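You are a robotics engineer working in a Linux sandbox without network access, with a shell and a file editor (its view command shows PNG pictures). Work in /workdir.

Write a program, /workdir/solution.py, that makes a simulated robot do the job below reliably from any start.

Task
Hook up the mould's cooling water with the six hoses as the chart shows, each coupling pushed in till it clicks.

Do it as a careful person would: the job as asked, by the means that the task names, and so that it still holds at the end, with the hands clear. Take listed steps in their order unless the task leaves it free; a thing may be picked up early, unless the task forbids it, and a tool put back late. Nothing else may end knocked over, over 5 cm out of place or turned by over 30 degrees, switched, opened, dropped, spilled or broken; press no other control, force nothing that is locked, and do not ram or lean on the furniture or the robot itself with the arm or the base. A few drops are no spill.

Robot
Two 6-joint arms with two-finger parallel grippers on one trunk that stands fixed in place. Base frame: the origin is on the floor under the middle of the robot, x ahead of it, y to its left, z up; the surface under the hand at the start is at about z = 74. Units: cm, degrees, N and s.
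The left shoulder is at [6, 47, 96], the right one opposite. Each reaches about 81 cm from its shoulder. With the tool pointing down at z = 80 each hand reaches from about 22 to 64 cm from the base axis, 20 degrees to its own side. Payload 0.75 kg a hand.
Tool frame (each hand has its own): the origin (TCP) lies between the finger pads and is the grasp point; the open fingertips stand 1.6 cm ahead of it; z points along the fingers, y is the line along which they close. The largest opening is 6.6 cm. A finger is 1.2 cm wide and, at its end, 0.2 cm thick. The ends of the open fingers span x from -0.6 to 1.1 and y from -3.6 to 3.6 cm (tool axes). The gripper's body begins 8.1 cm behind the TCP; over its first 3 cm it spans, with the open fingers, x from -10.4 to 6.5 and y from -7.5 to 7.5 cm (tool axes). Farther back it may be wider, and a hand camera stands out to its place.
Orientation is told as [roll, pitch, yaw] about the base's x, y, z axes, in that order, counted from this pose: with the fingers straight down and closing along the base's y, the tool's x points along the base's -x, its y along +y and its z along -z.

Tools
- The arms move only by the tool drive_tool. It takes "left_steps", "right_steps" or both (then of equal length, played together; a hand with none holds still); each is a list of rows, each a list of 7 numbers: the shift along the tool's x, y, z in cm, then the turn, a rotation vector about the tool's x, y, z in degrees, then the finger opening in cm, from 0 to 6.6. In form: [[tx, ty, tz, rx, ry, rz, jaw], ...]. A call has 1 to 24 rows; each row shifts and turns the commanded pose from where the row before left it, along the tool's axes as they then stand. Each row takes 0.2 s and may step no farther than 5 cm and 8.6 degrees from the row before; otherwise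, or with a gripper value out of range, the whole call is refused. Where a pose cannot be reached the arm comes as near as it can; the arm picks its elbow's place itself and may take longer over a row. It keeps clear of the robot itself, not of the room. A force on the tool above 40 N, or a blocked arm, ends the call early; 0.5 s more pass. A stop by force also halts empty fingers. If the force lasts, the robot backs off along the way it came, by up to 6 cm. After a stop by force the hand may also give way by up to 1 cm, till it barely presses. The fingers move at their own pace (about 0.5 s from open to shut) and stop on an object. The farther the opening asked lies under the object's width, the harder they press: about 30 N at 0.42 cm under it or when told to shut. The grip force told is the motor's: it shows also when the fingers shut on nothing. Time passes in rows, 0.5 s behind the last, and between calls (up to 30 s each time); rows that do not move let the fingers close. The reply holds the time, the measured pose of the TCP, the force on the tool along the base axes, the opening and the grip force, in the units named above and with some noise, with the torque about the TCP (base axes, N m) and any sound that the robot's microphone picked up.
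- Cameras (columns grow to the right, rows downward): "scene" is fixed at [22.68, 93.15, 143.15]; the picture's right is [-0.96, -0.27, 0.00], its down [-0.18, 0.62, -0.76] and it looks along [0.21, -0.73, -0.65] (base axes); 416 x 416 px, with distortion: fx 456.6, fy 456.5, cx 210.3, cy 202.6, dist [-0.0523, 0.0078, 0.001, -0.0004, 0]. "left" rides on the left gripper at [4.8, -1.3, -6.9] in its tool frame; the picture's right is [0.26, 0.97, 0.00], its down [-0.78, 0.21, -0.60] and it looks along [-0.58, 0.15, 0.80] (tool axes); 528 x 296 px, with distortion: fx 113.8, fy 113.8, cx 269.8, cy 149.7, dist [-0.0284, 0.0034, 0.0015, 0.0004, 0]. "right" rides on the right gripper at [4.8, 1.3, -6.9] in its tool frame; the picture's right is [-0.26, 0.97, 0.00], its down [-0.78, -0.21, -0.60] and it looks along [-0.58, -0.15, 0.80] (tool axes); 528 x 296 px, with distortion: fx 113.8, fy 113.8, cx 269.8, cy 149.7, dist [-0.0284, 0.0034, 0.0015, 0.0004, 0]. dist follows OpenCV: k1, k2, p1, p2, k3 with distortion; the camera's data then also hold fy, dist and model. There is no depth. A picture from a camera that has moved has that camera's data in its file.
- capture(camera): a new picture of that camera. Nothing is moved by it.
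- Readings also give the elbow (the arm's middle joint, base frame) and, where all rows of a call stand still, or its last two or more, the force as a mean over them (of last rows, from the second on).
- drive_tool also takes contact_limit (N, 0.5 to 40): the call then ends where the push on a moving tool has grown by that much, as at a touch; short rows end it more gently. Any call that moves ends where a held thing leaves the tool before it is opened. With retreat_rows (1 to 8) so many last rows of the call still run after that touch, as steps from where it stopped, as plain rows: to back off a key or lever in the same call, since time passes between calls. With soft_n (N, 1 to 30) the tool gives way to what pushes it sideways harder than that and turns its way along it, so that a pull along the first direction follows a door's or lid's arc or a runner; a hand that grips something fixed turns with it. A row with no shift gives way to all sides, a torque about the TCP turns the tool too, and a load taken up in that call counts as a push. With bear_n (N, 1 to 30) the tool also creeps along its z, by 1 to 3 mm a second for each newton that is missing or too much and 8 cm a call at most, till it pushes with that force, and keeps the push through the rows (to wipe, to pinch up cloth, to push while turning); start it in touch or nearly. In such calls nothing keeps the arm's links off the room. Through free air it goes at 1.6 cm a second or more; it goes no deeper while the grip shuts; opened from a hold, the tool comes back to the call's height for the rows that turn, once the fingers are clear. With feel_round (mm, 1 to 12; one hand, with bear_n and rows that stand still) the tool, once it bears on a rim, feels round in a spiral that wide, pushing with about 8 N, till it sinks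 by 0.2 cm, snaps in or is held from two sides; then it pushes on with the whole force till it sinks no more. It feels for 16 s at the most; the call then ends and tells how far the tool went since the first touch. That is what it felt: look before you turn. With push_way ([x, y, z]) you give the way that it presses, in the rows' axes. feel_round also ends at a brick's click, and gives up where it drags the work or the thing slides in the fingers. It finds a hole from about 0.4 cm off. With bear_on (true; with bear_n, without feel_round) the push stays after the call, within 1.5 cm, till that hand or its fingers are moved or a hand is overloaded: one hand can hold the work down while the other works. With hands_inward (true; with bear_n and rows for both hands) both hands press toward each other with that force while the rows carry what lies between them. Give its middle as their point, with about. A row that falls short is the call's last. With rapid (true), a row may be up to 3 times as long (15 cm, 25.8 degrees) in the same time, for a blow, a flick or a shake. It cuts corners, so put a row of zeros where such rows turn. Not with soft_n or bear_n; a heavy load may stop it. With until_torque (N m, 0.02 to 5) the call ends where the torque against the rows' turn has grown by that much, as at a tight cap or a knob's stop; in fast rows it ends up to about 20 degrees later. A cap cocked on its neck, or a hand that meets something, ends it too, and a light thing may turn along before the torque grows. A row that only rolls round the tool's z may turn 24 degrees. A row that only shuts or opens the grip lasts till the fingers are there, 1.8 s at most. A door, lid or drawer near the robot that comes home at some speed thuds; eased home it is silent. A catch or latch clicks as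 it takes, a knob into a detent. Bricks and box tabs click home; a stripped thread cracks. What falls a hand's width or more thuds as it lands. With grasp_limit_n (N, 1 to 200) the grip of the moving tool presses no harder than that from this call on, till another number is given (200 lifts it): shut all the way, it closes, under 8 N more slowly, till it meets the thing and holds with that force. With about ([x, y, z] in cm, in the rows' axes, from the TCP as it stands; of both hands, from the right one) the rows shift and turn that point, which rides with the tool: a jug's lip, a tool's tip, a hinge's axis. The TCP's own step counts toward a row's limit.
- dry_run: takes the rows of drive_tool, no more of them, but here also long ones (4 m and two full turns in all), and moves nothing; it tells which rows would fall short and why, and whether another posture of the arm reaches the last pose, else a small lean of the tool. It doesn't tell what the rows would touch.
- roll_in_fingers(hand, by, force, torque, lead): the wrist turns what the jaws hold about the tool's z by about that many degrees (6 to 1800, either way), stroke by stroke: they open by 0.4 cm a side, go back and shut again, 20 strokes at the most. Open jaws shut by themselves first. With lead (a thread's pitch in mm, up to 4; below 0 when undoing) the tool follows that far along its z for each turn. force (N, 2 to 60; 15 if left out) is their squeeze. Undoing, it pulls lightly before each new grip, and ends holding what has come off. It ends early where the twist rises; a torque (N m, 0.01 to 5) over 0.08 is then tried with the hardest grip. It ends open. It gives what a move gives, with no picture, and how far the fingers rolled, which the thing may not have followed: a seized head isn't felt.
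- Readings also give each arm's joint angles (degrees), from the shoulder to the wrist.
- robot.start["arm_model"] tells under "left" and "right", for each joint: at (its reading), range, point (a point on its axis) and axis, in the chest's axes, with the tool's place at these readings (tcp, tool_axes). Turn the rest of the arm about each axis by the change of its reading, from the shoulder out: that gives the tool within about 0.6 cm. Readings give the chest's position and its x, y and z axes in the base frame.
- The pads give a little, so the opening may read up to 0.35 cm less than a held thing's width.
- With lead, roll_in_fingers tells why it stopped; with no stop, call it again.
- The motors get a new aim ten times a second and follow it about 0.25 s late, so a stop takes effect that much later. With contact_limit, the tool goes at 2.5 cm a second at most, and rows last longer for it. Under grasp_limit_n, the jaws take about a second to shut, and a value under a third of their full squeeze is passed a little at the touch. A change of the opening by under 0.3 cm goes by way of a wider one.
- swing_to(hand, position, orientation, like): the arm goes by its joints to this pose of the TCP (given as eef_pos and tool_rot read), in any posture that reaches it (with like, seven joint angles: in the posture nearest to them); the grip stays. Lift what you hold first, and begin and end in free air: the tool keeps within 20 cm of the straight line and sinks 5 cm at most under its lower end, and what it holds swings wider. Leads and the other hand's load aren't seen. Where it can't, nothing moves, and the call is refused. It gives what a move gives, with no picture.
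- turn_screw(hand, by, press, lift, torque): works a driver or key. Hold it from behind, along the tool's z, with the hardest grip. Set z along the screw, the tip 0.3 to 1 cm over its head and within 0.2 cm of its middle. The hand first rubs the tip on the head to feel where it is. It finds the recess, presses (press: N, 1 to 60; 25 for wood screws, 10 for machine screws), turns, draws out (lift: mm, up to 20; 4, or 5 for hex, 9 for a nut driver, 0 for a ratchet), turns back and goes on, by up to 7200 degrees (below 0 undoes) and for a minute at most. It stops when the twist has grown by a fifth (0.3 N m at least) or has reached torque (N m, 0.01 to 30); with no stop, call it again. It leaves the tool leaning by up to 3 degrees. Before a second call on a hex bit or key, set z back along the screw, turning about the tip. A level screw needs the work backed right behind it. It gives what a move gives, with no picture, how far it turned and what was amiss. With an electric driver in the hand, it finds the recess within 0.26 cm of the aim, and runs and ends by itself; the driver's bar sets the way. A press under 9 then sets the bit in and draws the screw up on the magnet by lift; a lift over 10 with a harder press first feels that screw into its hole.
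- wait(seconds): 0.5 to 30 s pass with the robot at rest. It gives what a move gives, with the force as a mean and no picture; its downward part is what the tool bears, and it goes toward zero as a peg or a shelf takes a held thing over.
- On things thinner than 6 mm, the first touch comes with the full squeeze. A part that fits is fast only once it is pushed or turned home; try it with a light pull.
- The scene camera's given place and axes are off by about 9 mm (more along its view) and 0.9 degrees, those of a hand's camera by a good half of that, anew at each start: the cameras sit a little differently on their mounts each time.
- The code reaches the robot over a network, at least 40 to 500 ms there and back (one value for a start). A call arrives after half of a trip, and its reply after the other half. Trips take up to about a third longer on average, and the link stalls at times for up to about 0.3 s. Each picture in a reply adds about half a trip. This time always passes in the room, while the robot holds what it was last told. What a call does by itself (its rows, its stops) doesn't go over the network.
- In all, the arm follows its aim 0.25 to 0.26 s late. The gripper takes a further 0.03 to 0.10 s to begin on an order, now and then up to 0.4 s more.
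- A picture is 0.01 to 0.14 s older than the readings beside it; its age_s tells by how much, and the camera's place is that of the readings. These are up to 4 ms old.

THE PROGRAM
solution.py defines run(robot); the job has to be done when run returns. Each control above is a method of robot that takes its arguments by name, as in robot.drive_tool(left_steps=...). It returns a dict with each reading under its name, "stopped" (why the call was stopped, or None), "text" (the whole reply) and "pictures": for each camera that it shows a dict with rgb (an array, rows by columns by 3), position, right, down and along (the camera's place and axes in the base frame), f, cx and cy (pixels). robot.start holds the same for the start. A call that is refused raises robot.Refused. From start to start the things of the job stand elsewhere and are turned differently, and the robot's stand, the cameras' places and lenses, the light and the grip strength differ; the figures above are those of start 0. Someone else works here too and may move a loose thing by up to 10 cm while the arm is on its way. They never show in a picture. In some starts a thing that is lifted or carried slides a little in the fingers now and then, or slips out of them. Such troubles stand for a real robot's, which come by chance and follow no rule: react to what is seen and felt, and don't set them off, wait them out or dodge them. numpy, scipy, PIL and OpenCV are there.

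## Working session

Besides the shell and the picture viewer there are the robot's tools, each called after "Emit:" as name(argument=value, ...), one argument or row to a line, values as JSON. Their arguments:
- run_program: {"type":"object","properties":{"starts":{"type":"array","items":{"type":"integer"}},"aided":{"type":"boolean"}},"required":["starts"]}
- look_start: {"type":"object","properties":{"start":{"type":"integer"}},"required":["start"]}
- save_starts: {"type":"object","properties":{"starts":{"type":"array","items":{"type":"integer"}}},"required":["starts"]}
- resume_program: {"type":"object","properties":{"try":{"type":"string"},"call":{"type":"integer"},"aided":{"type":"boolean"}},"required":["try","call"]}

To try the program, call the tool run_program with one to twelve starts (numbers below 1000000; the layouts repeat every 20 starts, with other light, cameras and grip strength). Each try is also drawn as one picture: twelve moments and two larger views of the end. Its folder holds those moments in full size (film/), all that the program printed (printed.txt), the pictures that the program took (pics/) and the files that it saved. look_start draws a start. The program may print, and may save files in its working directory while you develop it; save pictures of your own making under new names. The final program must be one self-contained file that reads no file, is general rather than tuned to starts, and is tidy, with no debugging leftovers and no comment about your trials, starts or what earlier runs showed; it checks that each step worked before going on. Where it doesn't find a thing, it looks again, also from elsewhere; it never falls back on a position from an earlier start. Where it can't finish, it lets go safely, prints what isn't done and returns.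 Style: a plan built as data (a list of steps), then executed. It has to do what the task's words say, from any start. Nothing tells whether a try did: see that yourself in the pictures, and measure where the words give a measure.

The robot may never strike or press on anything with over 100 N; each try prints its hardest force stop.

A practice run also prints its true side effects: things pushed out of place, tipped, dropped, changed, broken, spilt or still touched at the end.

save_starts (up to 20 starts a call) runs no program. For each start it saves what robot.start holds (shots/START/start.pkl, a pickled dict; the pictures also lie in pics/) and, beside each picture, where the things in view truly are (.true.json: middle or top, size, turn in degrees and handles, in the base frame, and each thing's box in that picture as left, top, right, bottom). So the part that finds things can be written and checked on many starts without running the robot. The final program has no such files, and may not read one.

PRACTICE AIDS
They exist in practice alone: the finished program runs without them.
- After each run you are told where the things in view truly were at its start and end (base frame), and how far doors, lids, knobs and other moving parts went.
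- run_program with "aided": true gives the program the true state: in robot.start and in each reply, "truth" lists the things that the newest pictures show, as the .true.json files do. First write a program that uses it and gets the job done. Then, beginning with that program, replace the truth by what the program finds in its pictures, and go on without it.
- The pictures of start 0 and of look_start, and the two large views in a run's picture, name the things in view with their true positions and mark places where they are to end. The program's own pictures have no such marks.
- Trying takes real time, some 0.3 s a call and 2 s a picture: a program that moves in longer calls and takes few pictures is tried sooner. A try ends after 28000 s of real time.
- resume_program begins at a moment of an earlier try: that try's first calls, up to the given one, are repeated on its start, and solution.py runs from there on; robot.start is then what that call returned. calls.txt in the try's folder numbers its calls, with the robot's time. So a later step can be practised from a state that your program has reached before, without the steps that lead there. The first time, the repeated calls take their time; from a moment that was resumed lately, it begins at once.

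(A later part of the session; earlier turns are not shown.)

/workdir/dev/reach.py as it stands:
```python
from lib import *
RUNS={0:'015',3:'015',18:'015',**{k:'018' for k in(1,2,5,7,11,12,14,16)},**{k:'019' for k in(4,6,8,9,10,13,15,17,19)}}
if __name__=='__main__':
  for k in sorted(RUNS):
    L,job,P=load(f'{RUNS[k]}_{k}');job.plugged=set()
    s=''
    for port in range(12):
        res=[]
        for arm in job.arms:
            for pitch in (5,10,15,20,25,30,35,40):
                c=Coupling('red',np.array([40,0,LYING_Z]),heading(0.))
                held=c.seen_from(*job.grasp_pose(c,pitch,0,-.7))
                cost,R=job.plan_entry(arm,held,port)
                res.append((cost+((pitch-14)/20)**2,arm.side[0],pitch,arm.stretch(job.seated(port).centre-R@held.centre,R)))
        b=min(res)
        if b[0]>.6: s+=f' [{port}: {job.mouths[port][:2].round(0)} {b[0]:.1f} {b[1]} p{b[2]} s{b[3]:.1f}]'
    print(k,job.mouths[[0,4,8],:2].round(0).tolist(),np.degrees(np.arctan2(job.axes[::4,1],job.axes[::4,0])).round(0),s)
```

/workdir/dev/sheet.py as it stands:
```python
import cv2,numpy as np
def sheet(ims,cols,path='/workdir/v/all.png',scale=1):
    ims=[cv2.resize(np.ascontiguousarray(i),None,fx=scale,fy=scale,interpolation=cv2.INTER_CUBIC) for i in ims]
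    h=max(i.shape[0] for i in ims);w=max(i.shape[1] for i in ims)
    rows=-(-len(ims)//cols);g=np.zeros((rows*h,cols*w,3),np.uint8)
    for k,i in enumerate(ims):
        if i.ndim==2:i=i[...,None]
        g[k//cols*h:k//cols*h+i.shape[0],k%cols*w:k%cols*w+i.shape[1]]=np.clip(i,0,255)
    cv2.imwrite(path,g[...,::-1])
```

```bash
cd /workdir; cat src/e_arm.py; cat dev/lib.py dev/sum.py dev/show.py
```

```text
# ---------------------------------------------------------------- arms

JOINTS = [0, 1, 3, 4, 5, 6]
OPEN = 6.6
# How far each joint gives, in radians for a N cm.
GIVE = np.radians(1 / np.array([3.5, 4.0, 6.5, 1.2, 3.0, 0.4])) / 100
LEAST_MOVE = np.radians([0.04, 0.05, 0.06, 0.12, 0.12, 0.4])
USUAL_LAGS = np.radians([(-0.15, 0.2), (-1.4, 0.7), (-0.4, 0.5), (-0.2, 0.2), (-0.3, 0.25),
                         (-0.15, 0.2)])


class Arm:
    """One arm. Its joints stop short of their aim, by friction and weight; this lag is learnt
    for each joint and direction and added to the aim."""

    def __init__(self, robot, side):
        self.robot, self.side = robot, side
        model = robot.start['arm_model'][side]
        chest = np.array(robot.start['chest position'])
        self.home_q = np.radians(model['at'])[JOINTS]
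        self.limits = np.radians(model['range'])[JOINTS]
        self.pivots = np.array(model['point'])[JOINTS] + chest
        self.axes = unit(np.array(model['axis'])[JOINTS])
        self.home_p = np.array(model['tcp']) + chest
        self.home_R = Rotation.from_matrix(np.array(model['tool_axes']).T).as_matrix()
        self.shoulder = self.pivots[1]
        self.sign = np.sign(self.shoulder[1])
        self.lags = USUAL_LAGS.copy()
        self.lag_doubt = np.tile([[0.2, 0.1], [0.1, 0.2]], (6, 1, 1))
        self.offset, self.mount_error = np.zeros(6), np.zeros(3)
        self.jaw, self.clicked = OPEN, False
        self._read(robot.start)
        self.aim = self.q

    def _read(self, reply):
        self.read_p = np.array(reply[self.side + '_eef_pos'])
        self.read_R = euler('xyz', reply[self.side + '_tool_rot']) @ FINGERS_DOWN
        self.q = self._solve(self.read_p, self.read_R,
                             np.radians(reply[self.side + '_joint angles'])[JOINTS])
        self.force = np.array(reply[self.side + '_wrist_force'])
        self.width = reply[self.side + '_grip_width']
        self._listen(reply)

    def _listen(self, reply):
        self.clicked |= any(word in str(reply.get('heard')) for word in ('snap', 'click'))

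    def _forward(self, q):
        """The tool's pose at these joint angles, and its Jacobian."""
        R, t, axes, pivots = np.eye(3), np.zeros(3), [], []
        for axis, pivot, angle in zip(self.axes, self.pivots, q - self.home_q):
            axes.append(R @ axis)
            pivots.append(R @ pivot + t)
            R = R @ turn(axis * angle)
            t = pivots[-1] - R @ pivot
        p = R @ self.home_p + t
        return p, R @ self.home_R, np.c_[np.cross(axes, p - np.array(pivots)), axes].T

    def _solve(self, p, R, q):
        weight = np.array([1, 1, 1, 20, 20, 20])
        for _ in range(40):
            now_p, now_R, jacobian = self._forward(q)
            error = np.r_[p - now_p, turn_of(R @ now_R.T)] * weight
            if norm(error) < 1e-3:
                break
            jacobian = jacobian * weight[:, None]
            step = np.linalg.solve(jacobian.T @ jacobian + 0.05 * np.eye(6), jacobian.T @ error)
            q = q + step * min(1, 0.3 / (abs(step[:5]).max() + 1e-9))
            q = np.r_[np.clip(q[:5], *self.limits[:5].T), (q[5] + np.pi) % (2 * np.pi) - np.pi]
        return q

    def joints_for(self, p, R, near=None):
        """What the joints read when the tool truly has this pose."""
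        return self._solve(p, R, (self.q if near is None else near) + self.offset) - self.offset

    def pose(self, q=None):
        """Where the tool truly is, now or at these readings of the joints."""
        return self._forward((self.q if q is None else q) + self.offset)[:2]

    def stretch(self, p, R):
        """The distance from the shoulder to the wrist at this pose; the arm is 60 cm long."""
        return norm(p - 20 * R[:, 2] - self.shoulder)

    def within_reach(self, p, R, most=57):
        """The place, drawn toward the arm's own side as far as its length demands."""
        while self.stretch(p, R) > most:
            p = p + 0.5 * unit((self.shoulder - p) * [0.5, 1, 0])
        return p

    def strain(self, p, R):
        """A cost for the joints being near the ends of their ranges at this pose."""
        q = self.joints_for(p, R, self.home_q)
        room = np.degrees(np.minimum(q - self.limits[:, 0], self.limits[:, 1] - q))
        return 0.4 * np.maximum([10, 14, 32, 10, 10, 14] - room, 0).sum()

    def peep(self, R):
        """The step aside that lets the camera see between the fingers what was right ahead."""
        return -0.8 * (1.3 * self.sign + self.mount_error[1]) * R[:, 1]

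    def drive(self, aims, rest=0):
        """Lead the motors' aim through these joint angles. False if the call was stopped."""
        rows = []
        p, R, _ = self._forward(self.aim)
        for aim in aims:
            next_p, next_R, _ = self._forward(aim)
            shift, spin = next_p - p, turn_of(R.T @ next_R)
            count = int(max(norm(shift) / 4.9, np.degrees(norm(spin)) / 8.5)) + 1
            for _ in range(count):
                rows.append(np.r_[shift @ R / count, np.degrees(spin) / count, self.jaw].tolist())
                R = R @ turn(spin / count)
            p, self.aim = next_p, aim
        rows += [[0, 0, 0, 0, 0, 0, self.jaw]] * rest
        for first in range(0, len(rows), 24):
            reply = self.robot.drive_tool(**{self.side + '_steps': rows[first:first + 24]})
            before = self.q  #DEV
            self._read(reply)
            log_move(self, before, aims, reply)  #DEV
            if reply['stopped'] or 'commanded pose is now' in reply['text']:
                self.aim = self.q
                return False
        return True

    def _line(self, q, p, R, stride):
        """The joint angles on a straight way to a pose, the hand turning as its wrist allows."""
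        start_p, start_R = self.pose(q)
        end = self.joints_for(p, R, q)
        middle_R = self.pose((q + end) / 2)[1] if abs(end - q)[5] > 2 else start_R
        first, second = turn_of(start_R.T @ middle_R), turn_of(middle_R.T @ R)
        angle = norm(first) + norm(second)
        count = int(max(norm(p - start_p) / stride, np.degrees(angle) / 7)) + 1
        for share in np.arange(1, count + 1) / count:
            past = share * angle - norm(first)
            q = self.joints_for(start_p + share * (p - start_p),
                                middle_R @ turn(past * unit(first if past < 0 else second)), q)
            yield q

    def move(self, *poses, touch=False):
        """Go through these poses in straight lines and ease into the last one; slowly, and without
        learning from it, where the hand may touch something."""
        path = [self.q]
        for p, R in poses:
            path += self._line(path[-1], p, R, 0.6 if touch else 3.6)
        aims, way, lag = [], np.zeros(6), self.aim - self.q
        for before, q in zip(path, path[1:]):
            way = np.where(abs(q - before) > LEAST_MOVE, np.sign(q - before), way)
            lag = np.where(way == 0, lag, np.where(way > 0, self.lags[:, 1], self.lags[:, 0]))
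            if not aims and norm(lag - self.aim + self.q) > 0.02:
                aims.append(before + 0.8 * lag + 0.2 * (self.aim - self.q))
            aims.append(q + lag)
        stride = norm(self.pose(path[-1])[0] - self.pose(path[-2])[0])
        to_go = np.array([0.6, 0.3, 0.1, 0]) / max(stride, 1) ** 0.6
        aims[-1:] = aims[-1] - np.outer(to_go, path[-1] - path[-2])
        done = self.drive(aims)
        LOG.append(('way', way, lag, done and not touch))  #DEV
        if done and not touch:
            self._learn(way, min(norm(path[-1] - path[0]), 0.5))
        return done

    def check_aim(self):
        """In free air the aim lies near the joints; if it does not, the robot has reset it."""
        if abs(self.aim - self.q - USUAL_LAGS.mean(1)).max() > np.radians(2.6):
            note('RESYNC', np.degrees(self.aim - self.q))  #DEV
            self.lags, self.aim = USUAL_LAGS.copy(), self.q + USUAL_LAGS.mean(1)

    def _learn(self, way, travel):
        """Update the lags (a Kalman filter); a joint's two lags drift together with its load."""
        self.lag_doubt += (0.6 * travel) ** 2 * (1 + 0.2 * np.eye(2)) + 0.003
        for joint in np.flatnonzero(way):
            side, doubt = int(way[joint] > 0), self.lag_doubt[joint]
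            gain = doubt[side] / (doubt[side, side] + 0.015)
            miss = self.aim[joint] - self.q[joint] - self.lags[joint, side]
            self.lags[joint] += gain * np.clip(miss, -0.015, 0.015)
            doubt -= np.outer(gain, doubt[side])

    def press(self, p, R, force):
        """Aim as far beyond the pose as it takes the soft joints to push there with this force."""
        q = self.joints_for(p, R)
        way = np.clip((q - self.q) / (3 * LEAST_MOVE), -1, 1)
        lag = self.lags.mean(1) + way * (self.lags[:, 1] - self.lags[:, 0]) / 2
        return self.drive([q + lag + GIVE * (force @ self._forward(q)[2][:3])])

    def grip(self, jaw):
        """Stop pressing on anything, then move the fingers."""
        self.jaw = jaw
        return self.drive([self.q + self.lags.mean(1)], rest=2)

    def look(self):
        reply = self.robot.capture(camera=self.side)
        self._listen(reply)
        picture = reply['pictures'][self.side]
        log_picture(self, picture)  #DEV
        return self.correct(View(picture, self.read_p, self.read_R, self.q, self.width))

    def correct(self, view):
        """Give a view its true place and mark what the fingers hide."""
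        p, R = self.pose(view.joints)
        view.place(p - R @ self.mount_error, R)
        view.free[:] = 1
        for sign in (-1, 1):
            view.hide(p + finger_corners(view.width, sign) @ R.T)
        return view


import glob,pickle,sys,time
sys.path.insert(0,'/workdir/dev')
for f in sorted(glob.glob('/workdir/src/[a-z]_*.py')): exec(compile(open(f).read(),f,'exec'))
from sheet import sheet
LAST['quiet']=1
np.set_printoptions(precision=2,suppress=True,linewidth=200)
def rawview(pic,r,side):
    v=View(pic,np.array(r[side+'_eef_pos']),euler('xyz',r[side+'_tool_rot'])@FINGERS_DOWN,r[side+'_grip_width'])
    v.tp,v.tR,v.w=v.hand_p,v.hand_R,v.width
    return v
def mask(v):
    for s in(-1,1): v.hide(v.tp+finger_corners(v.w,s)@v.tR.T)
def draw(v,cs=(),k=2,box=None,pts=(),text=''):
    im=np.clip(v.rgb*165,0,255);im[v.free==0,1]+=30
    im=np.clip(cv2.resize(im[::-1,::-1],None,fx=k,fy=k,interpolation=cv2.INTER_CUBIC),0,255).astype(np.uint8)
    px=lambda P:np.round((np.array([527.5,295.5])-v.pixel(P))*k-.5).astype(int)
    for c in cs:
        R=frame_along(c.axis);P=coupling_outline(c.colour,(v.p-c.centre)@R)[0]@R.T+c.centre
        for u in px(P): cv2.circle(im,tuple(map(int,u)),0 if k<3 else 1,(0,255,0),-1)
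        cv2.putText(im,f'{c.colour[2]}{c.found:.2f}',tuple(map(int,px(c.centre+4*c.axis))),0,.4,(0,255,255))
    for P in pts:
        for u in px(np.array(P)): cv2.circle(im,tuple(map(int,u)),1,(255,0,255),-1)
    if box: im=im[int(box[0]*k):int(box[1]*k),int(box[2]*k):int(box[3]*k)].copy()
    cv2.putText(im,text,(3,14),0,.5,(0,255,0))
    return im
def truths(T):
    return [(np.array(t['centre']),heading(np.radians(t['yaw']+90),np.radians(t.get('tilt',90)-90))) for t in T if t['name']=='hose coupling']
class FakeRobot: pass
def load(run):
    d=glob.glob(f'/workdir/runs/{run.replace("_","_start")}')[0]
    L,st,_=pickle.load(open(d+'/log.pkl','rb'))
    return L,mkjob(st),[l for l in L if l[0]=='pic']
def mkjob(st):
    job=Job.__new__(Job);job.bench=_bench(st);job.mouths,job.axes=st['mouths'],st['axes']
    job.arms=[Arm.__new__(Arm) for _ in(0,1)]
    for a,d in zip(job.arms,st['arms']): vars(a).update(d)
    return job
def getview(job,l):
    arm=job.arms[l[1]=='right']
    v=arm.correct(View(l[2],*l[3]));v.tp,v.tR=arm.pose(v.joints);v.truth=truths(l[5] or []);v.tag=l[6];v.arm=arm;return v
import sys,re
for run in sys.argv[1:]:
    d='/workdir/runs/'+run.replace('_','_start');print('##',run)
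    cur='';looks=0
    for l in open(d+'/notes.txt'):
        t,c,p,rest=l.rstrip().split(' ',3);w=rest.split()
        nums=lambda s:[float(x) for x in re.findall(r'-?\d+\.?\d*',s)]
        if w[0]=='choices': looks+=1
        elif w[0]=='===':
            if cur:print(cur)
            cur=f'{t} {c} {p} L{looks} >{w[2]}';looks=0
        elif w[0]=='grasp':
            cur+=f' {w[2][0]}' if w[2] in('left','right') else f' k{float(w[1]):.1f} p{w[2]}'+(f' r{w[3]}' if w[3]!='0' else '')+(f' s{w[5]}' if w[5]!='-0.70' else '')
        elif w[0] in('hover','near') and w[1]=='None': cur+=f' NO-{w[0]}({p})'
        elif w[0]=='down':
            n=nums(rest)
            if max(map(abs,n[:3]))>.3: cur+=f' down{n[:3]}'
        elif w[0]=='width': cur+=f' w{w[1]}' if abs(float(w[1])-1.66)>.06 else ''
        elif w[0]=='held': n=nums(rest);cur+=f' h{n[4]:.0f}'+(f'?{n[5]:.2f}' if n[5]<.65 else '')
        elif w[0]=='port': n=nums(rest);cur+=f',?{n[3]:.2f}' if n[3]<.7 else ''
        elif w[0]=='entry' and float(w[1])>2: cur+=f' E{w[1]}'
        elif w[0]=='push':
            n=nums(rest)
            if not cur.endswith('!'): cur=re.sub(r' P\S*$','',cur)+f' P{n[0]:.0f}@{n[1]:.1f}'+('!' if 'True' in rest else '')
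        elif w[0]=='regrip': cur+=' RG'+re.search(r' w([\d.]+)',rest).group(1) if ' w' in rest else ' RG'
        elif w[0]=='EXTRA': cur+=f' X{c}<'+re.sub(r'None |the |\W*commanded pose.*','',rest[6:])[:34]+'>'
        elif w[0]=='FAILED': cur+=' FAIL'
        elif w[0]=='plan': pass
        elif w[0].isupper() : cur+=' '+rest[:60]
    print(cur,'L',looks)
from lib import *
# show.py run:pic[:k] ... draws found couplings
ims=[];cache={}
for a in sys.argv[1:]:
    w=a.split(':');run=w[0]
    if run not in cache: cache[run]=load(run)
    L,job,P=cache[run]
    for n in w[1].split(','):
        v=getview(job,P[int(n)])
        cs=find_couplings(v,w[2].split(',') if len(w)>2 else HOSE_LENGTH,v.tp+[6,0,0],24) if len(w)<3 or w[2] else []
        ims.append(draw(v,cs,k=2,box=(20,270,110,420),text=f'{run} p{n} {v.tag}'))
sheet(ims,2 if len(ims)<5 else 3,scale=.75)
```

```bash
cd /workdir/dev; python3 sum.py 021_25 021_28 021_29 021_31 021_33 021_59; grep -c EXCEPTION ../runs/021_*/notes.txt
```

```text
## 021_25
61 c25 p10 L0 >P l k0.0 p15
95 c42 p15 L1 >5 r k0.1 p15 h18 h18 P23@1.4!
156 c73 p20 L1 >2 l k0.0 p15 h17 h16 P19@1.2!
201 c100 p26 L1 >4 l k0.2 p15 h16 h15 P23@1.3!
250 c129 p31 L1 >3 l k0.0 p15 h17 h17 P25@1.2!
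298 c157 p36 L0 >P r k0.0 p15
337 c178 p43 L3 >6 r k2.0 p15 h4 h3 P23@1.5!
389 c208 p49 L2 >9 r k14.8 p5 r12 s-4.00 down[0.82, 0.21, 1.28] w0.58 Xc216<stopped in row 3 (right hand): for> Xc217<stopped in row 4 (right hand): for> FAIL
444 c237 p59 L8 >9 r k7.9 p10 r20 Xc241<stopped in row 4 (right hand): for> NO-near(p61) FAIL
493 c260 p69 L8 >9 r NO-hover(p70) FAIL RESYNC [ 2.82  0.59 -1.99 -1.83 -0.15  1.37]
539 c281 p78 L8 >9 r NO-hover(p79) FAIL
560 c289 p81 L1 >7 r k0.0 p15 h14 h14 P23@1.4!
605 c316 p86 L1 >8 r k0.1 p15 h19 h19 P23@1.4!
652 c346 p92 L1 >10 r k0.0 p15 h17 h17 P19@1.4!
694 c371 p97 L1 >11 r k2.8 p20 r6 h20 h19 P19@1.4!
742 c400 p103 L1 >1 l k0.3 p15 h13?0.63 h13?0.61 P26@1.7!
788 c429 p108 L1 >0 l k0.3 p15 h16?0.59 h16?0.55 P23@1.4! RESYNC [ 0.54  1.12  0.38 -1.88 -1.09  2.95] EMPTY 9 EMPTY 9
887 c481 p123 L8 >9 r NO-hover(p124) FAIL
932 c502 p132 L8 >9 r NO-hover(p133) FAIL
977 c523 p141 L8 >9 r NO-hover(p142) FAIL
1022 c544 p150 L8 >9 r NO-hover(p151) FAIL EMPTY 9 EMPTY 10 EMPTY 9 L 0
## 021_28
51 c24 p10 L0 >P r k0.0 p15
84 c41 p15 L1 >8 r k0.3 p15 h17 h17 P23@1.4!
125 c69 p20 L1 >7 r k0.4 p25 h24 h23 P14@-0.0 h23 h24 P26@1.5!
186 c112 p28 L1 >6 r k0.4 p20 h21 h21 P23@1.5!
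234 c143 p35 L3 >9 r k6.5 p25 Xc146<stopped in row 6 (right hand): for> Xc149<stopped in row 5 (right hand): for> Xc150<stopped in row 4 (right hand): for> down[-0.47, -0.37, 3.02] w0.00 FAIL
253 c155 p38 L1 >9 r k5.2 p25 Xc158<stopped in row 7 (right hand): for> Xc160<stopped in row 3 (right hand): for> Xc161<stopped in row 3 (right hand): for> Xc162<stopped in row 7 (right hand): for> down[-1.24, 1.04, 5.48] w0.00 FAIL
273 c167 p41 L1 >9 r k5.1 p20 r20 down[0.2, -0.03, 1.2] w0.00 FAIL
298 c182 p46 L3 >9 r k7.4 p20 r6 s0.10 Xc187<stopped in row 5 (right hand): for> Xc189<stopped in row 12 (right hand): fo> down[-0.24, 3.19, 3.7] w1.07 Xc191<['heard: pop']> FAIL
330 c197 p49 L0 >P l k0.0 p15
359 c213 p54 L1 >5 r k0.7 p25 h25 h26 P23@1.3!
415 c245 p60 L2 >2 l k0.3 p15 r-6 h17 h17 P25@1.3!
458 c276 p66 L1 >4 l k0.8 p25 h25 h25 P23@1.2!
502 c304 p71 L1 >3 l k1.9 p30 r-6 h30 h30 P23@1.1!
541 c332 p77 L1 >1 l k0.3 p15 r-6 h15 h15 P23@1.4!
581 c360 p82 L1 >0 l k0.3 p15 h14 h14 P23@1.4!
623 c389 p87 L0 >P r k2.8 p25 r6 Xc399<stopped in row 8 (right hand): hel>
652 c405 p92 L1 >10 r k0.0 p15 h15 h16 P25@1.4!
691 c432 p97 L1 >11 r k2.0 p20 h21 h21 P23@1.4! EMPTY 8 EMPTY 9 EMPTY 8 EMPTY 9 EMPTY 8
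751 c467 p105 L1 >8 r k6.1 p20 s-1.20 h19 h19 P23@1.3!
793 c497 p112 L3 >9 r k6.5 p20 r6 Xc500<stopped in row 5 (right hand): for> Xc502<stopped in row 4 (right hand): for> down[0.78, 2.63, 3.15] w1.10 Xc506<['heard: pop']> FAIL
819 c511 p115 L1 >9 r k3.7 p30 down[-0.03, 0.55, 1.29] w0.02 FAIL
836 c522 p118 L1 >9 r k4.6 p30 r6 down[0.1, 0.11, 0.48] h29 h29 P23@1.2! EMPTY 8 EMPTY 8 EMPTY 1 EMPTY 8 L 0
## 021_29
56 c24 p10 L0 >P r k0.0 p15
92 c40 p15 L1 >9 r k0.0 p15 h16 h16 P23@1.2!
140 c66 p20 L1 >6 r k1.0 p30 h32 h31 P25@1.3!
198 c98 p26 L1 >8 r k0.0 p15 h11 h11 P26@1.4!
250 c128 p31 L1 >7 r k1.2 p30 r6 h29 h29 P19@0.5 h27 h27 P26@1.6!
329 c172 p38 L0 >P l k0.0 p15
368 c190 p43 L1 >4 l k0.1 p15 h17 h17 P26@1.4!
420 c220 p48 L1 >3 l k0.0 p15 h14 h14 P23@1.3!
469 c248 p54 L1 >5 l k0.3 p20 h22 h22 P23@1.3!
522 c277 p59 L1 >2 l k1.7 p30 r6 Xc284<stopped in row 6 (left hand): forc> down[-0.68, -0.78, 2.19] w0.00 FAIL
546 c289 p62 L1 >2 l k4.3 p35 Xc296<stopped in row 3 (left hand): forc> down[-0.92, -0.49, 2.52] w0.02 FAIL
568 c301 p65 L1 >2 l k12.3 p5 s-1.20 Xc304<stopped in row 5 (left hand): forc> NO-near(p67) FAIL
585 c310 p69 L2 >2 l k8.0 p30 NO-near(p71) FAIL
602 c319 p73 L1 >1 l k0.0 p15 h15 h16 P23@1.4!
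648 c345 p78 L1 >0 l k0.3 p15 h15 h15 P23@1.4!
698 c374 p84 L1 >10 r k0.0 p15 h14 h14?0.64 P23@1.4!
746 c401 p89 L1 >11 r k2.6 p25 h24?0.63 h23?0.64 P23@1.2! EMPTY 2 EMPTY 1 EMPTY 2
813 c437 p98 L2 >2 l k8.5 p30 NO-near(p100) FAIL
830 c446 p102 L2 >2 l k9.0 p20 r-6 s-1.20 Xc454<stopped in row 5 (left hand): forc> FAIL
860 c462 p106 L2 >2 l k6.7 p25 NO-near(p108) FAIL
876 c471 p110 L2 >2 l k7.8 p25 NO-near(p112) FAIL
890 c478 p113 L1 >1 l k3.7 p20 s0.10 RG1.06 P27@1.3 RG1.08 P27@1.2 PULL -0.38 [21.9 -3.  -5.6] w1.04 TIP [57.99 26.16 78.2 ] y5 EMPTY 2 EMPTY 2 L 0
## 021_31
50 c24 p10 L0 >P r k0.0 p15
82 c40 p15 L1 >6 r k1.0 p25 r6 h14 h14 P23@2.2 RG1.15 P23@1.5!
136 c78 p21 L1 >9 r k0.5 p15 down[-0.4, -0.2, -0.28] h15 h14 P23@1.5!
180 c108 p27 L1 >7 r k0.1 p15 h17 h17 P23@1.1!
227 c139 p34 L3 >8 r k1.0 p25 r-6 h25 h25 P19@1.2!
272 c168 p40 L1 >2 l k0.0 p15 h16 h16 P26@2.2! Xc193<stopped in row 1 (left hand): forc> P26@2.2!
316 c198 p45 L1 >5 l k1.0 p30 h30 h30 P23@1.3!
360 c228 p51 L1 >3 l k0.0 p15 h16 h16 P26@2.0 RG1.08 P14@1.3!
413 c266 p57 L1 >4 l k0.8 p30 h28 h28 P26@1.6 Xc292<stopped in row 1 (left hand): forc> P26@1.7 Xc293<stopped in row 2 (left hand): forc> P27@2.0!
461 c301 p63 L1 >1 l k0.1 p20 h21 h20 P26@1.9!
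502 c330 p68 L1 >0 l k0.0 p15 h16 h16 P23@1.6!
546 c361 p74 L1 >10 r k0.0 p15 h15 h15 P25@1.9 RG1.1 P19@1.3!
602 c401 p80 L1 >11 r k2.1 p20 h23?0.61 h21 P26@2.0! EMPTY 10 EMPTY 1
661 c440 p88 L1 >1 l k5.2 p15 s0.10 RG1.58 P27@1.2 RG1.13 P26@1.1 Xc477<stopped in row 1 (left hand): forc> P26@1.1 Xc478<stopped in row 1 (left hand): forc> P27@1.1 PULL -0.28 [ 21.  -11.7   0.9] w1.12 TIP [56.   17.82 78.25]
721 c487 p93 L1 >10 r k1.8 p15 s0.10 RG1.51 P25@1.2 Xc507<stopped in row 1 (right hand): for> P27@1.3 RG1.66 P23@2.0 PULL -0.97 [ 9.5  5.6 -2.4] w1.66 TIP [ 60.26 -24.23  78.25] Xc525<['heard: pop']> FAIL
781 c530 p98 L1 >10 r k5.3 p20 s-1.20 h17 h17 P25@1.7! EMPTY 1 L 0
## 021_33
57 c25 p10 L0 >P l k0.0 p15
90 c42 p15 L1 >4 l k10.3 p15 s0.10 down[0.31, -0.22, 0.69] h8 E2.59 h9 P27@1.1 RG1.12 P19@1.3!
152 c85 p21 L1 >3 l k0.1 p15 h17 h17 P23@1.1!
202 c115 p27 L1 >5 r k0.6 p20 h22 h23 P25@1.3!
258 c149 p33 L2 >2 l k1.2 p15 down[-0.05, -0.19, 0.37] h18 h16 P19@0.4 h15 h16 P23@1.2!
326 c192 p41 L1 >7 r k0.1 p15 h17 h17 P23@1.2!
369 c220 p46 L1 >8 r k1.4 p15 s-1.20 h19 E2.32 h20 P23@1.2!
428 c257 p55 L4 >6 l k0.9 p20 h-12,?0.18 E50.84 FAIL Xc270<stopped in row 5 (left hand): held>
462 c276 p61 L3 >6 l k2.0 p20 r12 h1,?0.61 E3.76 h2 P19@0.9 Xc298<stopped in row 1 (left hand): forc> P23@0.9 Xc299<stopped in row 2 (left hand): forc> P26@1.0 Xc302<stopped in row 1 (left hand): forc> P27@1.0 RG1.09 P19@1.3!
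535 c322 p68 L2 >9 l k14.7 p20 s-7.00 NO-near(p70) FAIL RESYNC [ 2.45  0.56 -2.32 -1.58  2.02  2.89]
561 c333 p72 L2 >9 l k15.0 p15 r6 s-4.00 NO-near(p74) FAIL
587 c344 p76 L2 >9 l k39.5 p-5 r6 s-1.20 FAIL
611 c353 p79 L1 >10 r k0.0 p15 h16 h16 P23@1.3!
654 c381 p84 L1 >11 r k2.3 p25 h23?0.63 h23?0.64 P23@1.2!
699 c410 p90 L1 >1 l k0.0 p15 h15?0.62 h16?0.62 P23@1.2!
740 c437 p95 L1 >0 l k0.5 p15 h18?0.60 h18?0.61 P23@1.4! EMPTY 9 EMPTY 9
810 c476 p104 L2 >9 l k15.7 p25 s-7.00 NO-near(p106) FAIL
837 c487 p108 L2 >9 l k19.9 p-5 s-1.20 Xc491<stopped in row 5 (left hand): forc> Xc495<stopped in row 2 (left hand): forc> down[0.58, -1.65, 5.97] w0.00 FAIL
870 c501 p111 L1 >9 l k12.7 p10 r-6 s-2.65 Xc505<stopped in row 4 (left hand): forc> Xc507<stopped in row 5 (left hand): forc> Xc508<stopped in row 4 (left hand): forc> Xc509<stopped in row 6 (left hand): forc> down[1.7, -1.19, 6.59] w0.00 FAIL
901 c515 p114 L1 >9 l k12.8 p20 r-6 s-2.65 Xc519<stopped in row 4 (left hand): forc> NO-near(p116) FAIL EMPTY 9 EMPTY 10 EMPTY 9 EMPTY 10 L 0
## 021_59
52 c24 p10 L0 >P r k1.5 p15
87 c42 p15 L1 >7 r k0.0 p15 h17 h18 P19@1.2!
126 c67 p20 L1 >8 r k1.8 p25 s0.10 h40,?0.11 E9.61 Xc79<stopped in row 8 (right hand): for> h38?0.49 Xc81<stopped in row 4 (right hand): for> Xc82<stopped in row 6 (right hand): for> h39?0.47 E8.90 Xc84<stopped in row 7 (right hand): for> h38?0.54 Xc86<stopped in row 4 (right hand): for> Xc87<stopped in row 7 (right hand): for> h38?0.57 E8.15 Xc89<stopped in row 5 (right hand): for> h35?0.51 Xc91<stopped in row 4 (right hand): for> Xc92<stopped in row 7 (right hand): for> Xc93<stopped in row 10 (right hand): fo> FAIL Xc95<['heard: pop']> RESYNC [ 15.11  -5.28 -22.67 132.01  56.77 209.28]
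205 c105 p32 L4 >8 r k3.3 p25 r-6 s0.10 down[-0.11, 0.17, 0.31] h27?0.58,?0.11 E3.15 h27?0.56,?0.17 Xc126<['heard: thud']> FAIL RESYNC [-14.03  -9.08 -39.55  95.32 -11.67  42.68]
334 c153 p47 L10 >P r k0.0 p15
368 c170 p52 L1 >6 r k2.9 p15 h13 h13 P19@1.2!
414 c198 p57 L1 >9 r k0.0 p15 h16 h16 P23@1.3!
457 c227 p62 L0 >P l k2.6 p35 r-12 down[0.03, -0.39, 0.24]
498 c244 p66 L0 >P r k0.3 p15 r6
570 c279 p79 L9 >4 r k0.0 p15 h16 h16 P26@1.6!
616 c309 p84 L1 >3 r k1.3 p30 r12 h31 h31?0.62 P23@1.3!
662 c338 p90 L1 >2 l k2.3 p20 s0.10 h22 h22 P27@1.0 RG1.1 P19@1.0!
741 c389 p99 L4 >5 l k6.2 p35 r-20 s-1.20 h33?0.48 E6.53 FAIL
788 c411 p106 L4 >5 r k5.5 p10 r12 down[0.24, 0.07, 0.47] h12 h12 P25@1.7 Xc434<stopped in row 1 (right hand): hel> P26@2.7 RG1.03 P26@1.1!
856 c457 p113 L1 >1 l k0.1 p15 h15 h15 P27@1.4
904 c489 p118 L1 >0 l k0.0 p15 h15 h15 P26@1.3!
953 c521 p124 L1 >10 r k0.0 p15 h15 h15 P25@1.4!
996 c549 p129 L1 >11 r k2.4 p20 h21 h21 P23@1.3! EMPTY 7 EMPTY 8 EMPTY 7 EMPTY 7 EMPTY 7 EMPTY 8 EMPTY 7 EMPTY 7 L 10
../runs/021_start20/notes.txt:0
../runs/021_start24/notes.txt:0
../runs/021_start25/notes.txt:0
../runs/021_start28/notes.txt:0
../runs/021_start29/notes.txt:0
../runs/021_start31/notes.txt:0
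../runs/021_start33/notes.txt:0
../runs/021_start35/notes.txt:0
../runs/021_start37/notes.txt:0
../runs/021_start59/notes.txt:0
```

```bash
cd /workdir; cat src/c_ports.py; cat dev/top.py
```

```text
# ---------------------------------------------------------------- ports

RING_LOOK = {'red': (1.1, 0.23, 0.2), 'blue': (0.17, 0.45, 1.03), 'black': (0.17, 0.17, 0.17)}
OPPONENT = np.float32([[0.33, 0.33, 0.33], [0.9, -0.9, 0], [0.45, 0.45, -0.9]])


def port_template(colour, radius):
    half = int(radius * 1.3 + 1)
    distance = np.hypot(*np.mgrid[-half:half + 1, -half:half + 1])
    image = np.ones(distance.shape + (3,))
    looks = [(0.13, 0.13, 0.13), (1.15, 0.9, 0.42), RING_LOOK[colour]]
    for ring, look in zip(PORT_RADII[::-1], looks[::-1]):
        cover = ndtr((ring / PORT_RADII[2] * radius - distance) / 1.1)[..., None]
        image += cover * (look - image)
    return image.astype(np.float32) @ OPPONENT.T


def port_outline(colour, eye):
    angle = np.linspace(0, 2 * np.pi, 24, endpoint=False)
    outward = np.tile(np.c_[0 * angle, np.cos(angle), np.sin(angle)], (3, 1))
    points = outward * np.repeat(PORT_RADII, len(angle))[:, None]
    hole, brass, ring = (np.array(TINT[name]) for name in ('black', 'brass', colour))
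    tints = np.repeat([hole - brass, brass - ring, ring], len(angle), axis=0)
    return points, unit(np.cross(np.cross([1, 0, 0], outward), points - eye)), tints


def fit_port(views, colour, place, axis, spread=(1.5, 1, 1, 0.1, 1, 2), reaches=(2, 1.5, 1, 1)):
    place, _, found = fit_outline(views, lambda eye: port_outline(colour, eye), place,
                                  frame_along(axis), spread, reaches)
    return place, found


def find_rings(view):
    """The open ports in a view, from left to right: their colours and rough places."""
    scale, hits = 130, []
    across, down = np.meshgrid(np.arange(-240, 241) / scale, np.arange(0, 190) / scale)
    for ahead in heading(np.array([-0.28, 0, 0.28])):
        rays = ahead + across[..., None] * np.cross(ahead, UP) - down[..., None] * UP
        image = view.sample(view.rgb, view.p + rays) @ OPPONENT.T
        for radius, colour in itertools.product(4.2 * 1.17 ** np.arange(9), RING_LOOK):
            template = port_template(colour, radius)
            size = len(template)
            match = cv2.matchTemplate(image, template, cv2.TM_CCOEFF_NORMED)
            peaks = (match > 0.7) & (match == cv2.dilate(match, np.ones((5, 5))))
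            hits += [(match[y, x], colour, ahead,
                      rays[y + size // 2, x + size // 2] * scale * PORT_RADII[2] / radius)
                     for y, x in zip(*np.nonzero(peaks))
                     if image[y:y + size, x:x + size, 2].std() > 0.03]
    rings = []
    for _, colour, ahead, way in sorted(hits, key=lambda hit: -hit[0]):
        if all(norm(np.cross(place - view.p, unit(way))) > 1 for _, place in rings):
            place, found = fit_port([view], colour, view.p + way, ahead, (2, 2, 2, 0.1, 5, 15),
                                    (1, 1, 1, 1))
            if found > 0.6:
                rings.append((colour, place))
    return sorted(rings, key=lambda ring: -unit((ring[1] - view.p)[:2])[1])


def match_block(view, rings, block):
    """The four rings that make up a block and its pose (x, y, yaw), or None."""
    colours, offsets = BLOCKS[block]
    best, least = None, 25
    for chosen in itertools.combinations(rings, 4):
        if any((seen == 'red') != (due == 'red') for (seen, _), due in zip(chosen, colours)):
            continue
        rows, sides = [], []
        for (_, place), offset in zip(chosen, offsets):
            along = np.outer(unit(place - view.p), unit(place - view.p))
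            weight = ((np.eye(3) - along) / 0.004 + along / 0.05) / norm(place - view.p)
            rows.append(np.c_[weight, weight * offset])
            sides.append(weight @ place)
        line, misfit = np.linalg.lstsq(np.vstack(rows), np.hstack(sides), rcond=None)[:2]
        cost = misfit[0] + ((norm(line[3:]) - 1) / 0.05) ** 2 + (line[5] / 0.1) ** 2
        if cost < least:
            best, least = (chosen, (line[0], line[1], np.arctan2(line[3], -line[4]))), cost
    return best


def port_poses(blocks):
    """The mouths of the twelve ports and their axes, which point into the blocks."""
    axes = np.repeat(heading(blocks[:, 2]), 4, axis=0)
    first = np.repeat(np.c_[blocks[:, :2], [PORT_Z] * 3], 4, axis=0)
    offsets = np.hstack([offsets for _, offsets in BLOCKS])
    return first + offsets[:, None] * np.cross(axes, UP), axes


def pair_rings(view, blocks, within, rings):
    """The pixel of each port that one of the rings (colour, pixel) clearly is."""
    mouths, axes = port_poses(blocks)
    pairs = {}
    for colour, pixel in rings:
        ray = view.ray(pixel)
        off = norm(np.cross(mouths - view.p, ray))
        port = int(off.argmin())
        if (off[port] < within and ray @ axes[port] > 0.5
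                and (colour == 'red') == (PORT_COLOURS[port] == 'red')):
            pairs[port] = pixel
    return pairs if len(pairs) > 2 else {}


def adjust_survey(arms, sights):
    """Fit the blocks' poses and the errors of the arms to the sights: (hand, view, rings).

    The result is the poses and, for each arm, how far its joints are from their readings; or
    None while a block has not been seen whole.
    """
    guesses, pairs = [[], [], []], []
    for _, view, rings in sights:
        pairs.append({})
        for block in range(3):
            match = match_block(view, rings, block)
            if match:
                guesses[block].append(match[1])
                pairs[-1].update({4 * block + i: view.pixel(ring[1])
                                  for i, ring in enumerate(match[0])})
    if not all(guesses):
        return None
    spread = np.r_[np.tile(np.radians([0.7, 0.7, 0.7, 2, 2, 2]), 2),
                   np.tile([0.2, 0.2, 0.2, 0.006, 0.006, 0.006], 2),
                   np.tile([0.1, 0.1, 0.1, 0.003, 0.003, 0.003], len(sights))]

    def placed(x, index):
        """A view with the errors of its arm's joints, of its camera, and its own."""
        hand, view = sights[index][0], copy.copy(sights[index][1])
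        errors = x[9:].reshape(-1, 6)
        p, R = arms[hand].pose(view.joints + errors[hand])
        error = errors[2 + hand] + errors[4 + index]
        view.place(p + R @ (error[:3] - arms[hand].mount_error), R @ turn(error[3:]))
        return view

    def misfit(x):
        mouths = port_poses(x[:9].reshape(3, 3))[0]
        off = np.vstack([placed(x, index).pixel(mouths[list(pair)]) - list(pair.values())
                         for index, pair in enumerate(pairs) if pair])
        return np.r_[x[9:] / spread, off.ravel() / 0.25]

    x = np.r_[np.ravel([np.median(guess, axis=0) for guess in guesses]), 0 * spread]
    for within in (1.2, 0.4, None):
        x = least_squares(misfit, x, x_scale='jac', loss='soft_l1', f_scale=4, max_nfev=20).x
        if within:
            pairs = [pair_rings(placed(x, index), x[:9].reshape(3, 3), within,
                                [(colour, view.pixel(place)) for colour, place in rings])
                     for index, (_, view, rings) in enumerate(sights)]
            if len(set().union(*pairs)) < len(PORTS):
                return None
    note('survey', [sorted(pair) for pair in pairs], misfit(x).std())  #DEV
    return x[:9].reshape(3, 3), x[9:21].reshape(2, 6)


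from reach import *
def topview(job,views,s=3.2,yc=None,half=64,x0=14,x1=70):
    yc=job.mouths[5:7,1].mean() if yc is None else yc
    ys,xs=np.meshgrid(np.arange(yc+half,yc-half,-1/s),np.arange(x1,x0,-1/s))
    W=np.stack([xs,ys,0*xs+74.6],-1);best=np.zeros(xs.shape);im=np.zeros(W.shape)
    for v in views:
        w=(v.sample(v.free,W)>.99)/norm(W-v.p);m=w>best;im[m]=v.sample(v.rgb,W)[m];best=np.maximum(best,w)
    im=np.clip(im*165,0,255).astype(np.uint8)
    px=lambda p:(int((yc+half-p[1])*s),int((x1-p[0])*s))
    for m,a in zip(job.mouths,job.axes): cv2.line(im,px(m),px(m-3*a),(255,0,255),1)
    cv2.circle(im,px([x0+1,0]),3,(0,255,0),-1)
    return im,px
if __name__=='__main__':
    ims=[]
    for k in sorted(RUNS):
        L,job,P=load(f'{RUNS[k]}_{k}')
        im,px=topview(job,[getview(job,P[n]) for n in (0,1,5,6)])
        cv2.putText(im,str(k),(3,14),0,.5,(0,255,0));ims.append(im)
    sheet(ims,4)
```

```bash
cd /workdir; ls runs/021_start25 runs/021_start25/film; cd dev; python3 top.py
```

```text
runs/021_start25:
calls.txt
film
film.png
log.pkl
notes.txt
pics
printed.txt
solution.py

runs/021_start25/film:
00_0s.png
01_40s.png
02_95s.png
03_121s.png
04_175s.png
05_246s.png
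06_343s.png
07_480s.png
08_662s.png
09_775s.png
10_906s.png
11_1059s.png
```

View /workdir/v/all.png

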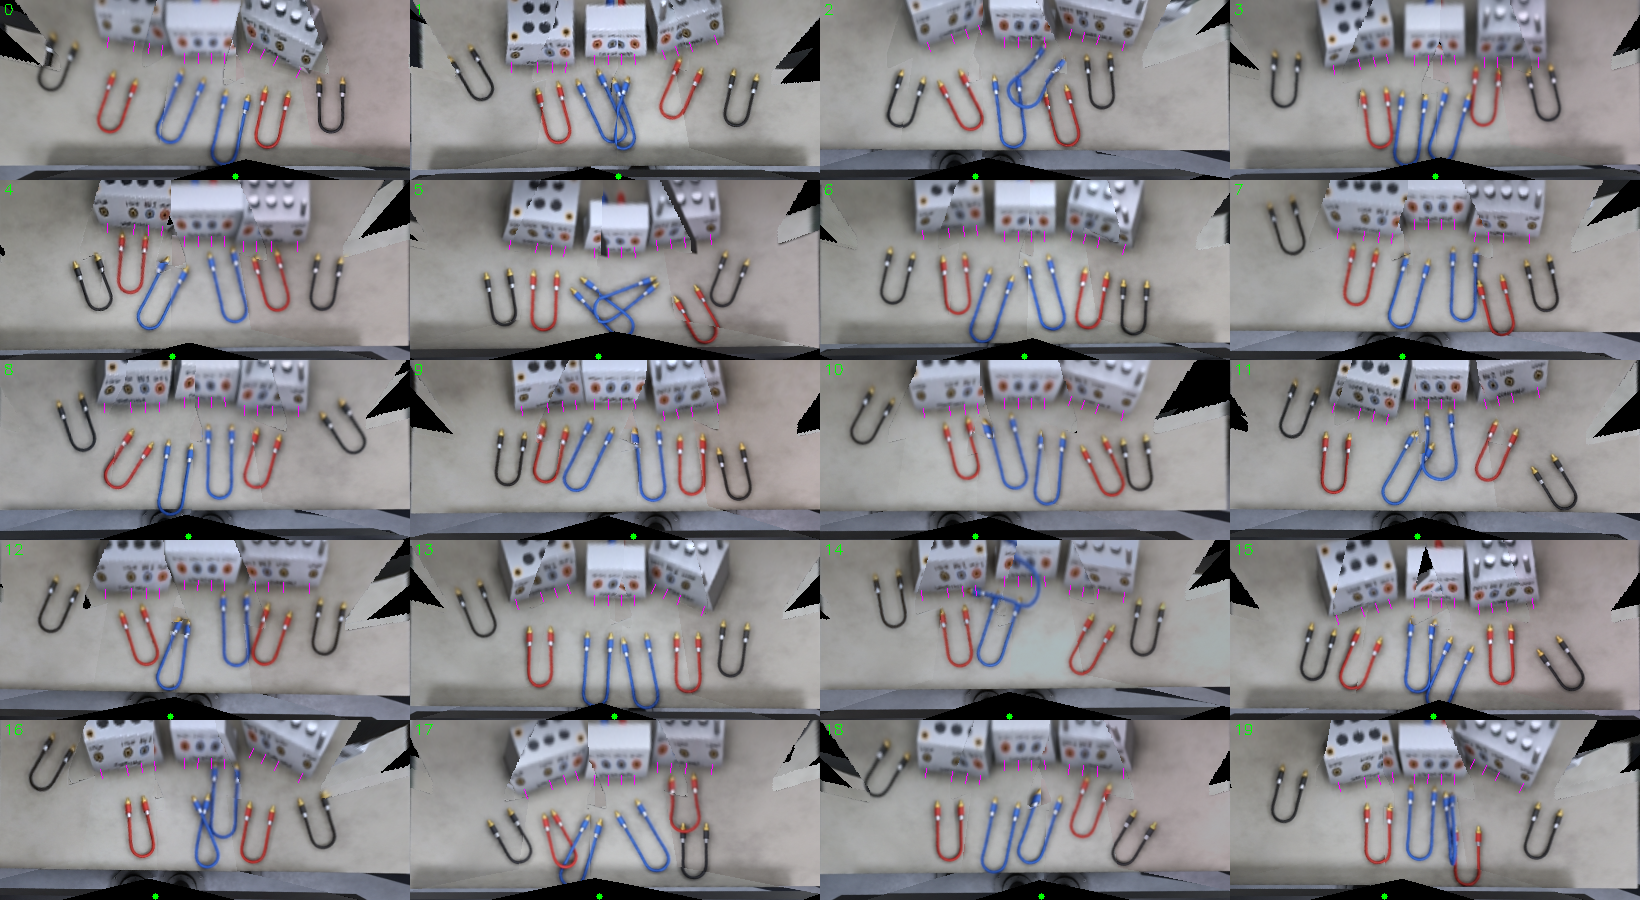

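```bash
cd /workdir/dev; awk '$1>=295 && $1<=400' ../runs/021_start25/notes.txt | cut -c1-330; python3 show.py 021_25:36,40,43,46,48,49:blue
```

```text
298 c157 p36 doubt [u(31.16 -15.52 74.80 y-103 r6 f0.86), u(34.32 -15.29 74.28 y-70 r1 f0.75)] [[22.03 20.16] [20.17 22.03]] [[ 0.   -1.35] [ 1.35  0.  ]]
298 c157 p36 doubt [d(30.84 -25.05 74.66 y29 r2 f0.94), d(34.42 -31.55 74.42 y30 r2 f0.92)] [[22.01  2.85] [ 2.85 22.01]] [[ 0.    3.1 ] [-3.2  -0.04]]
298 c157 p36 === park P d(30.84 -25.05 74.66 y29 r2 f0.94) [((4.54033617186428), array([39.  , 18.56, 74.87])), ((0.7725283166331187), array([ 51.  , -43.44,  74.87]))]
298 c157 p36 grasp 0.08 right 15 0 -0.70
302 c159 p37 hover d(30.95 -25.07 74.80 y28 r-2 f0.93) TRUE u(30.70 -24.70 74.90 y29 r0 f1.00)
302 c159 p37 grasp 0.03 15 0 spot -0.70
305 c161 p38 near d(30.95 -25.11 74.93 y28 r-3 f0.97) TRUE u(30.70 -24.70 74.90 y29 r0 f1.00)
309 c163 p38 down [-0.19 -0.   -0.09] [0.7 1.4 4.2]
310 c164 p38 width 1.65 [3.1 2.5 0.2] 33.10
324 c170 p39 doubt [a(44.20 -39.03 75.29 y-19 r-4 f0.91), a(41.32 -45.67 75.85 y-20 r-8 f0.92)] [[21.99 18.88] [19.09 21.99]] [[ 0.    1.9 ] [-1.68  0.  ]]
324 c170 p39 doubt [d(49.40 -51.20 74.79 y-6 r-4 f0.78), d(49.67 -43.21 75.04 y-0 r-7 f0.77)] [[22.01  2.55] [ 2.55 22.01]] [[ 0.   -3.1 ] [ 3.03  0.  ]]
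328 c172 p40 doubt [u(31.15 -15.51 74.78 y-102 r6 f0.84), u(34.39 -15.30 74.10 y-71 r1 f0.76)] [[22.03 20.08] [20.08 22.03]] [[ 0.  -1.8] [ 1.8  0. ]]
331 c174 p41 doubt [u(34.19 -15.23 74.43 y-70 r1 f0.78), u(31.25 -15.54 74.37 y-104 r9 f0.85)] [[22.03 20.32] [20.25 22.03]] [[ 0.    1.8 ] [-1.35  0.  ]]
331 c174 p41 choices []
334 c176 p42 doubt [u(30.98 -15.32 75.33 y-103 r5 f0.82), u(34.15 -15.27 74.36 y-67 r-6 f0.71)] [[22.03 20.19] [20.12 22.03]] [[ 0.   -1.35] [ 1.35  0.  ]]
334 c176 p42 choices []
337 c178 p43 doubt [u(31.18 -15.22 74.52 y-101 r1 f0.84), u(33.77 -15.08 75.35 y-68 r-7 f0.81)] [[22.03 20.38] [20.47 22.03]] [[ 0.   -1.35] [ 1.8   0.  ]]
337 c178 p43 choices [((-8.5), u(31.18 -15.22 74.52 y-101 r1 f0.84), 9), ((-8.9), u(33.77 -15.08 75.35 y-68 r-7 f0.81), 6)]
337 c178 p43 === plug 6 u(33.77 -15.08 75.35 y-68 r-7 f0.81)
337 c178 p43 grasp 0.21 right 15 0 -0.70
343 c180 p44 hover u(34.10 -14.99 75.26 y-67 r-10 f0.84) TRUE u(33.80 -15.00 75.10 y116 r-6 f1.00)
343 c180 p44 grasp 2.03 15 0 spot -0.70
346 c182 p45 near u(34.11 -14.90 75.53 y-67 r-12 f0.86) TRUE u(33.80 -15.00 75.10 y116 r-6 f1.00)
350 c184 p45 down [-0.04  0.03  0.09] [2.2 1.6 3.9]
352 c185 p45 width 1.63 [0.3 0.8 0.4] 32.90
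359 c188 p46 held [-0.58 -0.03  1.31] [-0.8  3.6] 0.89 u(40.99 -6.48 77.74 y-1 r11 f1.00) TRUE u(40.50 -5.90 77.80 y173 r14 f1.00)
359 c188 p46 port [0.05 0.   0.06] 1.00 [48.36 -7.61 78.24]
359 c188 p46 entry 0.01 4.50
362 c190 p47 held [-0.6   0.01  1.23] [-0.68  3.41] 0.89 u(42.35 -6.41 78.05 y-0 r-0 f1.00) TRUE u(41.90 -5.90 78.00 y179 r2 f1.00)
362 c190 p47 port [0.14 0.   0.13] 1.00 [48.35 -7.61 78.29]
365 c191 p47 lead [-1.9  -0.03 -0.48] [ 8.  10.2 -3.1] w1.63 TIP [40.   -7.05 77.8 ] y179 r2
366 c192 p47 lead [-1.2  -0.03  0.05] [-9.4 -9.9  0.1] w1.63 TIP [40.8  -7.05 78.46] y179 r3
368 c193 p47 lead [-0.7   0.1   0.06] [-10.4  -9.2   0.6] w1.63 TIP [41.3  -6.95 78.46] y179 r3
370 c194 p47 lead [-0.51 -0.06  0.02] [-1.2  0.2  2.1] w1.63 TIP [41.5  -7.05 78.46] y179 r3
371 c195 p47 enter [-0.24 -0.02 -0.02] [-10.1  -9.1   0. ] w1.63 TIP [41.7  -7.05 78.36] y179 r3
373 c196 p47 enter [ 0.3  -0.06 -0.18] [-11.2 -10.9   0.8] w1.63 TIP [42.3  -7.05 78.2 ] y179 r2
374 c197 p47 push 7 [ 0.48 -0.08 -0.12] [-2.8  2.8 -4.3] False w1.63 TIP [42.4  -7.05 78.2 ] y179 r2
375 c198 p47 push 14 [ 0.8  -0.08 -0.08] [-8.8  1.4 -4.6] False w1.63 TIP [42.8 -7.1 78.2] y180 r2
376 c199 p47 push 19 [ 1.02 -0.09  0.17] [-23.7  -9.4  -1.6] False w1.63 TIP [42.9 -7.2 78.2] y-178 r-2
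378 c200 p47 push 23 [ 1.46 -0.1   0.19] [-26.8  -9.9  -1.5] True w1.63 TIP [43.4 -7.2 78.2] y-178 r-2
379 c201 p47 push 23 [ 1.48 -0.08  0.16] [-27.6 -13.3   0.9] True w1.63 TIP [43.4  -7.15 78.2 ] y-179 r-2
382 c203 p47 released [ 5.5  5.5 -0.3] w2.56 TIP [43.4  -6.95 78.15] y179 r-1
387 c206 p48 choices []
389 c208 p49 doubt [u(45.33 -0.33 74.61 y-17 r-1 f0.58), u(46.69 -7.54 78.20 y-0 r0 f1.00)] [[22.03  2.56] [ 2.56 21.27]] [[ 0.    3.36] [-3.43 -4.23]]
389 c208 p49 choices [(0.0, u(45.33 -0.33 74.61 y-17 r-1 f0.58), 9)]
389 c208 p49 === plug 9 u(45.33 -0.33 74.61 y-17 r-1 f0.58)
389 c208 p49 grasp 5.78 right 35 20 -1.20
394 c210 p50 hover u(47.68 -1.43 72.91 y-9 r17 f0.59) TRUE u(45.00 -0.20 74.90 y165 r-1 f1.00)
394 c210 p50 grasp 14.82 5 12 spot -4.00
396 c212 p51 near u(45.49 -0.64 74.93 y-12 r-0 f0.56) TRUE u(45.00 -0.20 74.90 y168 r0 f1.00)
```

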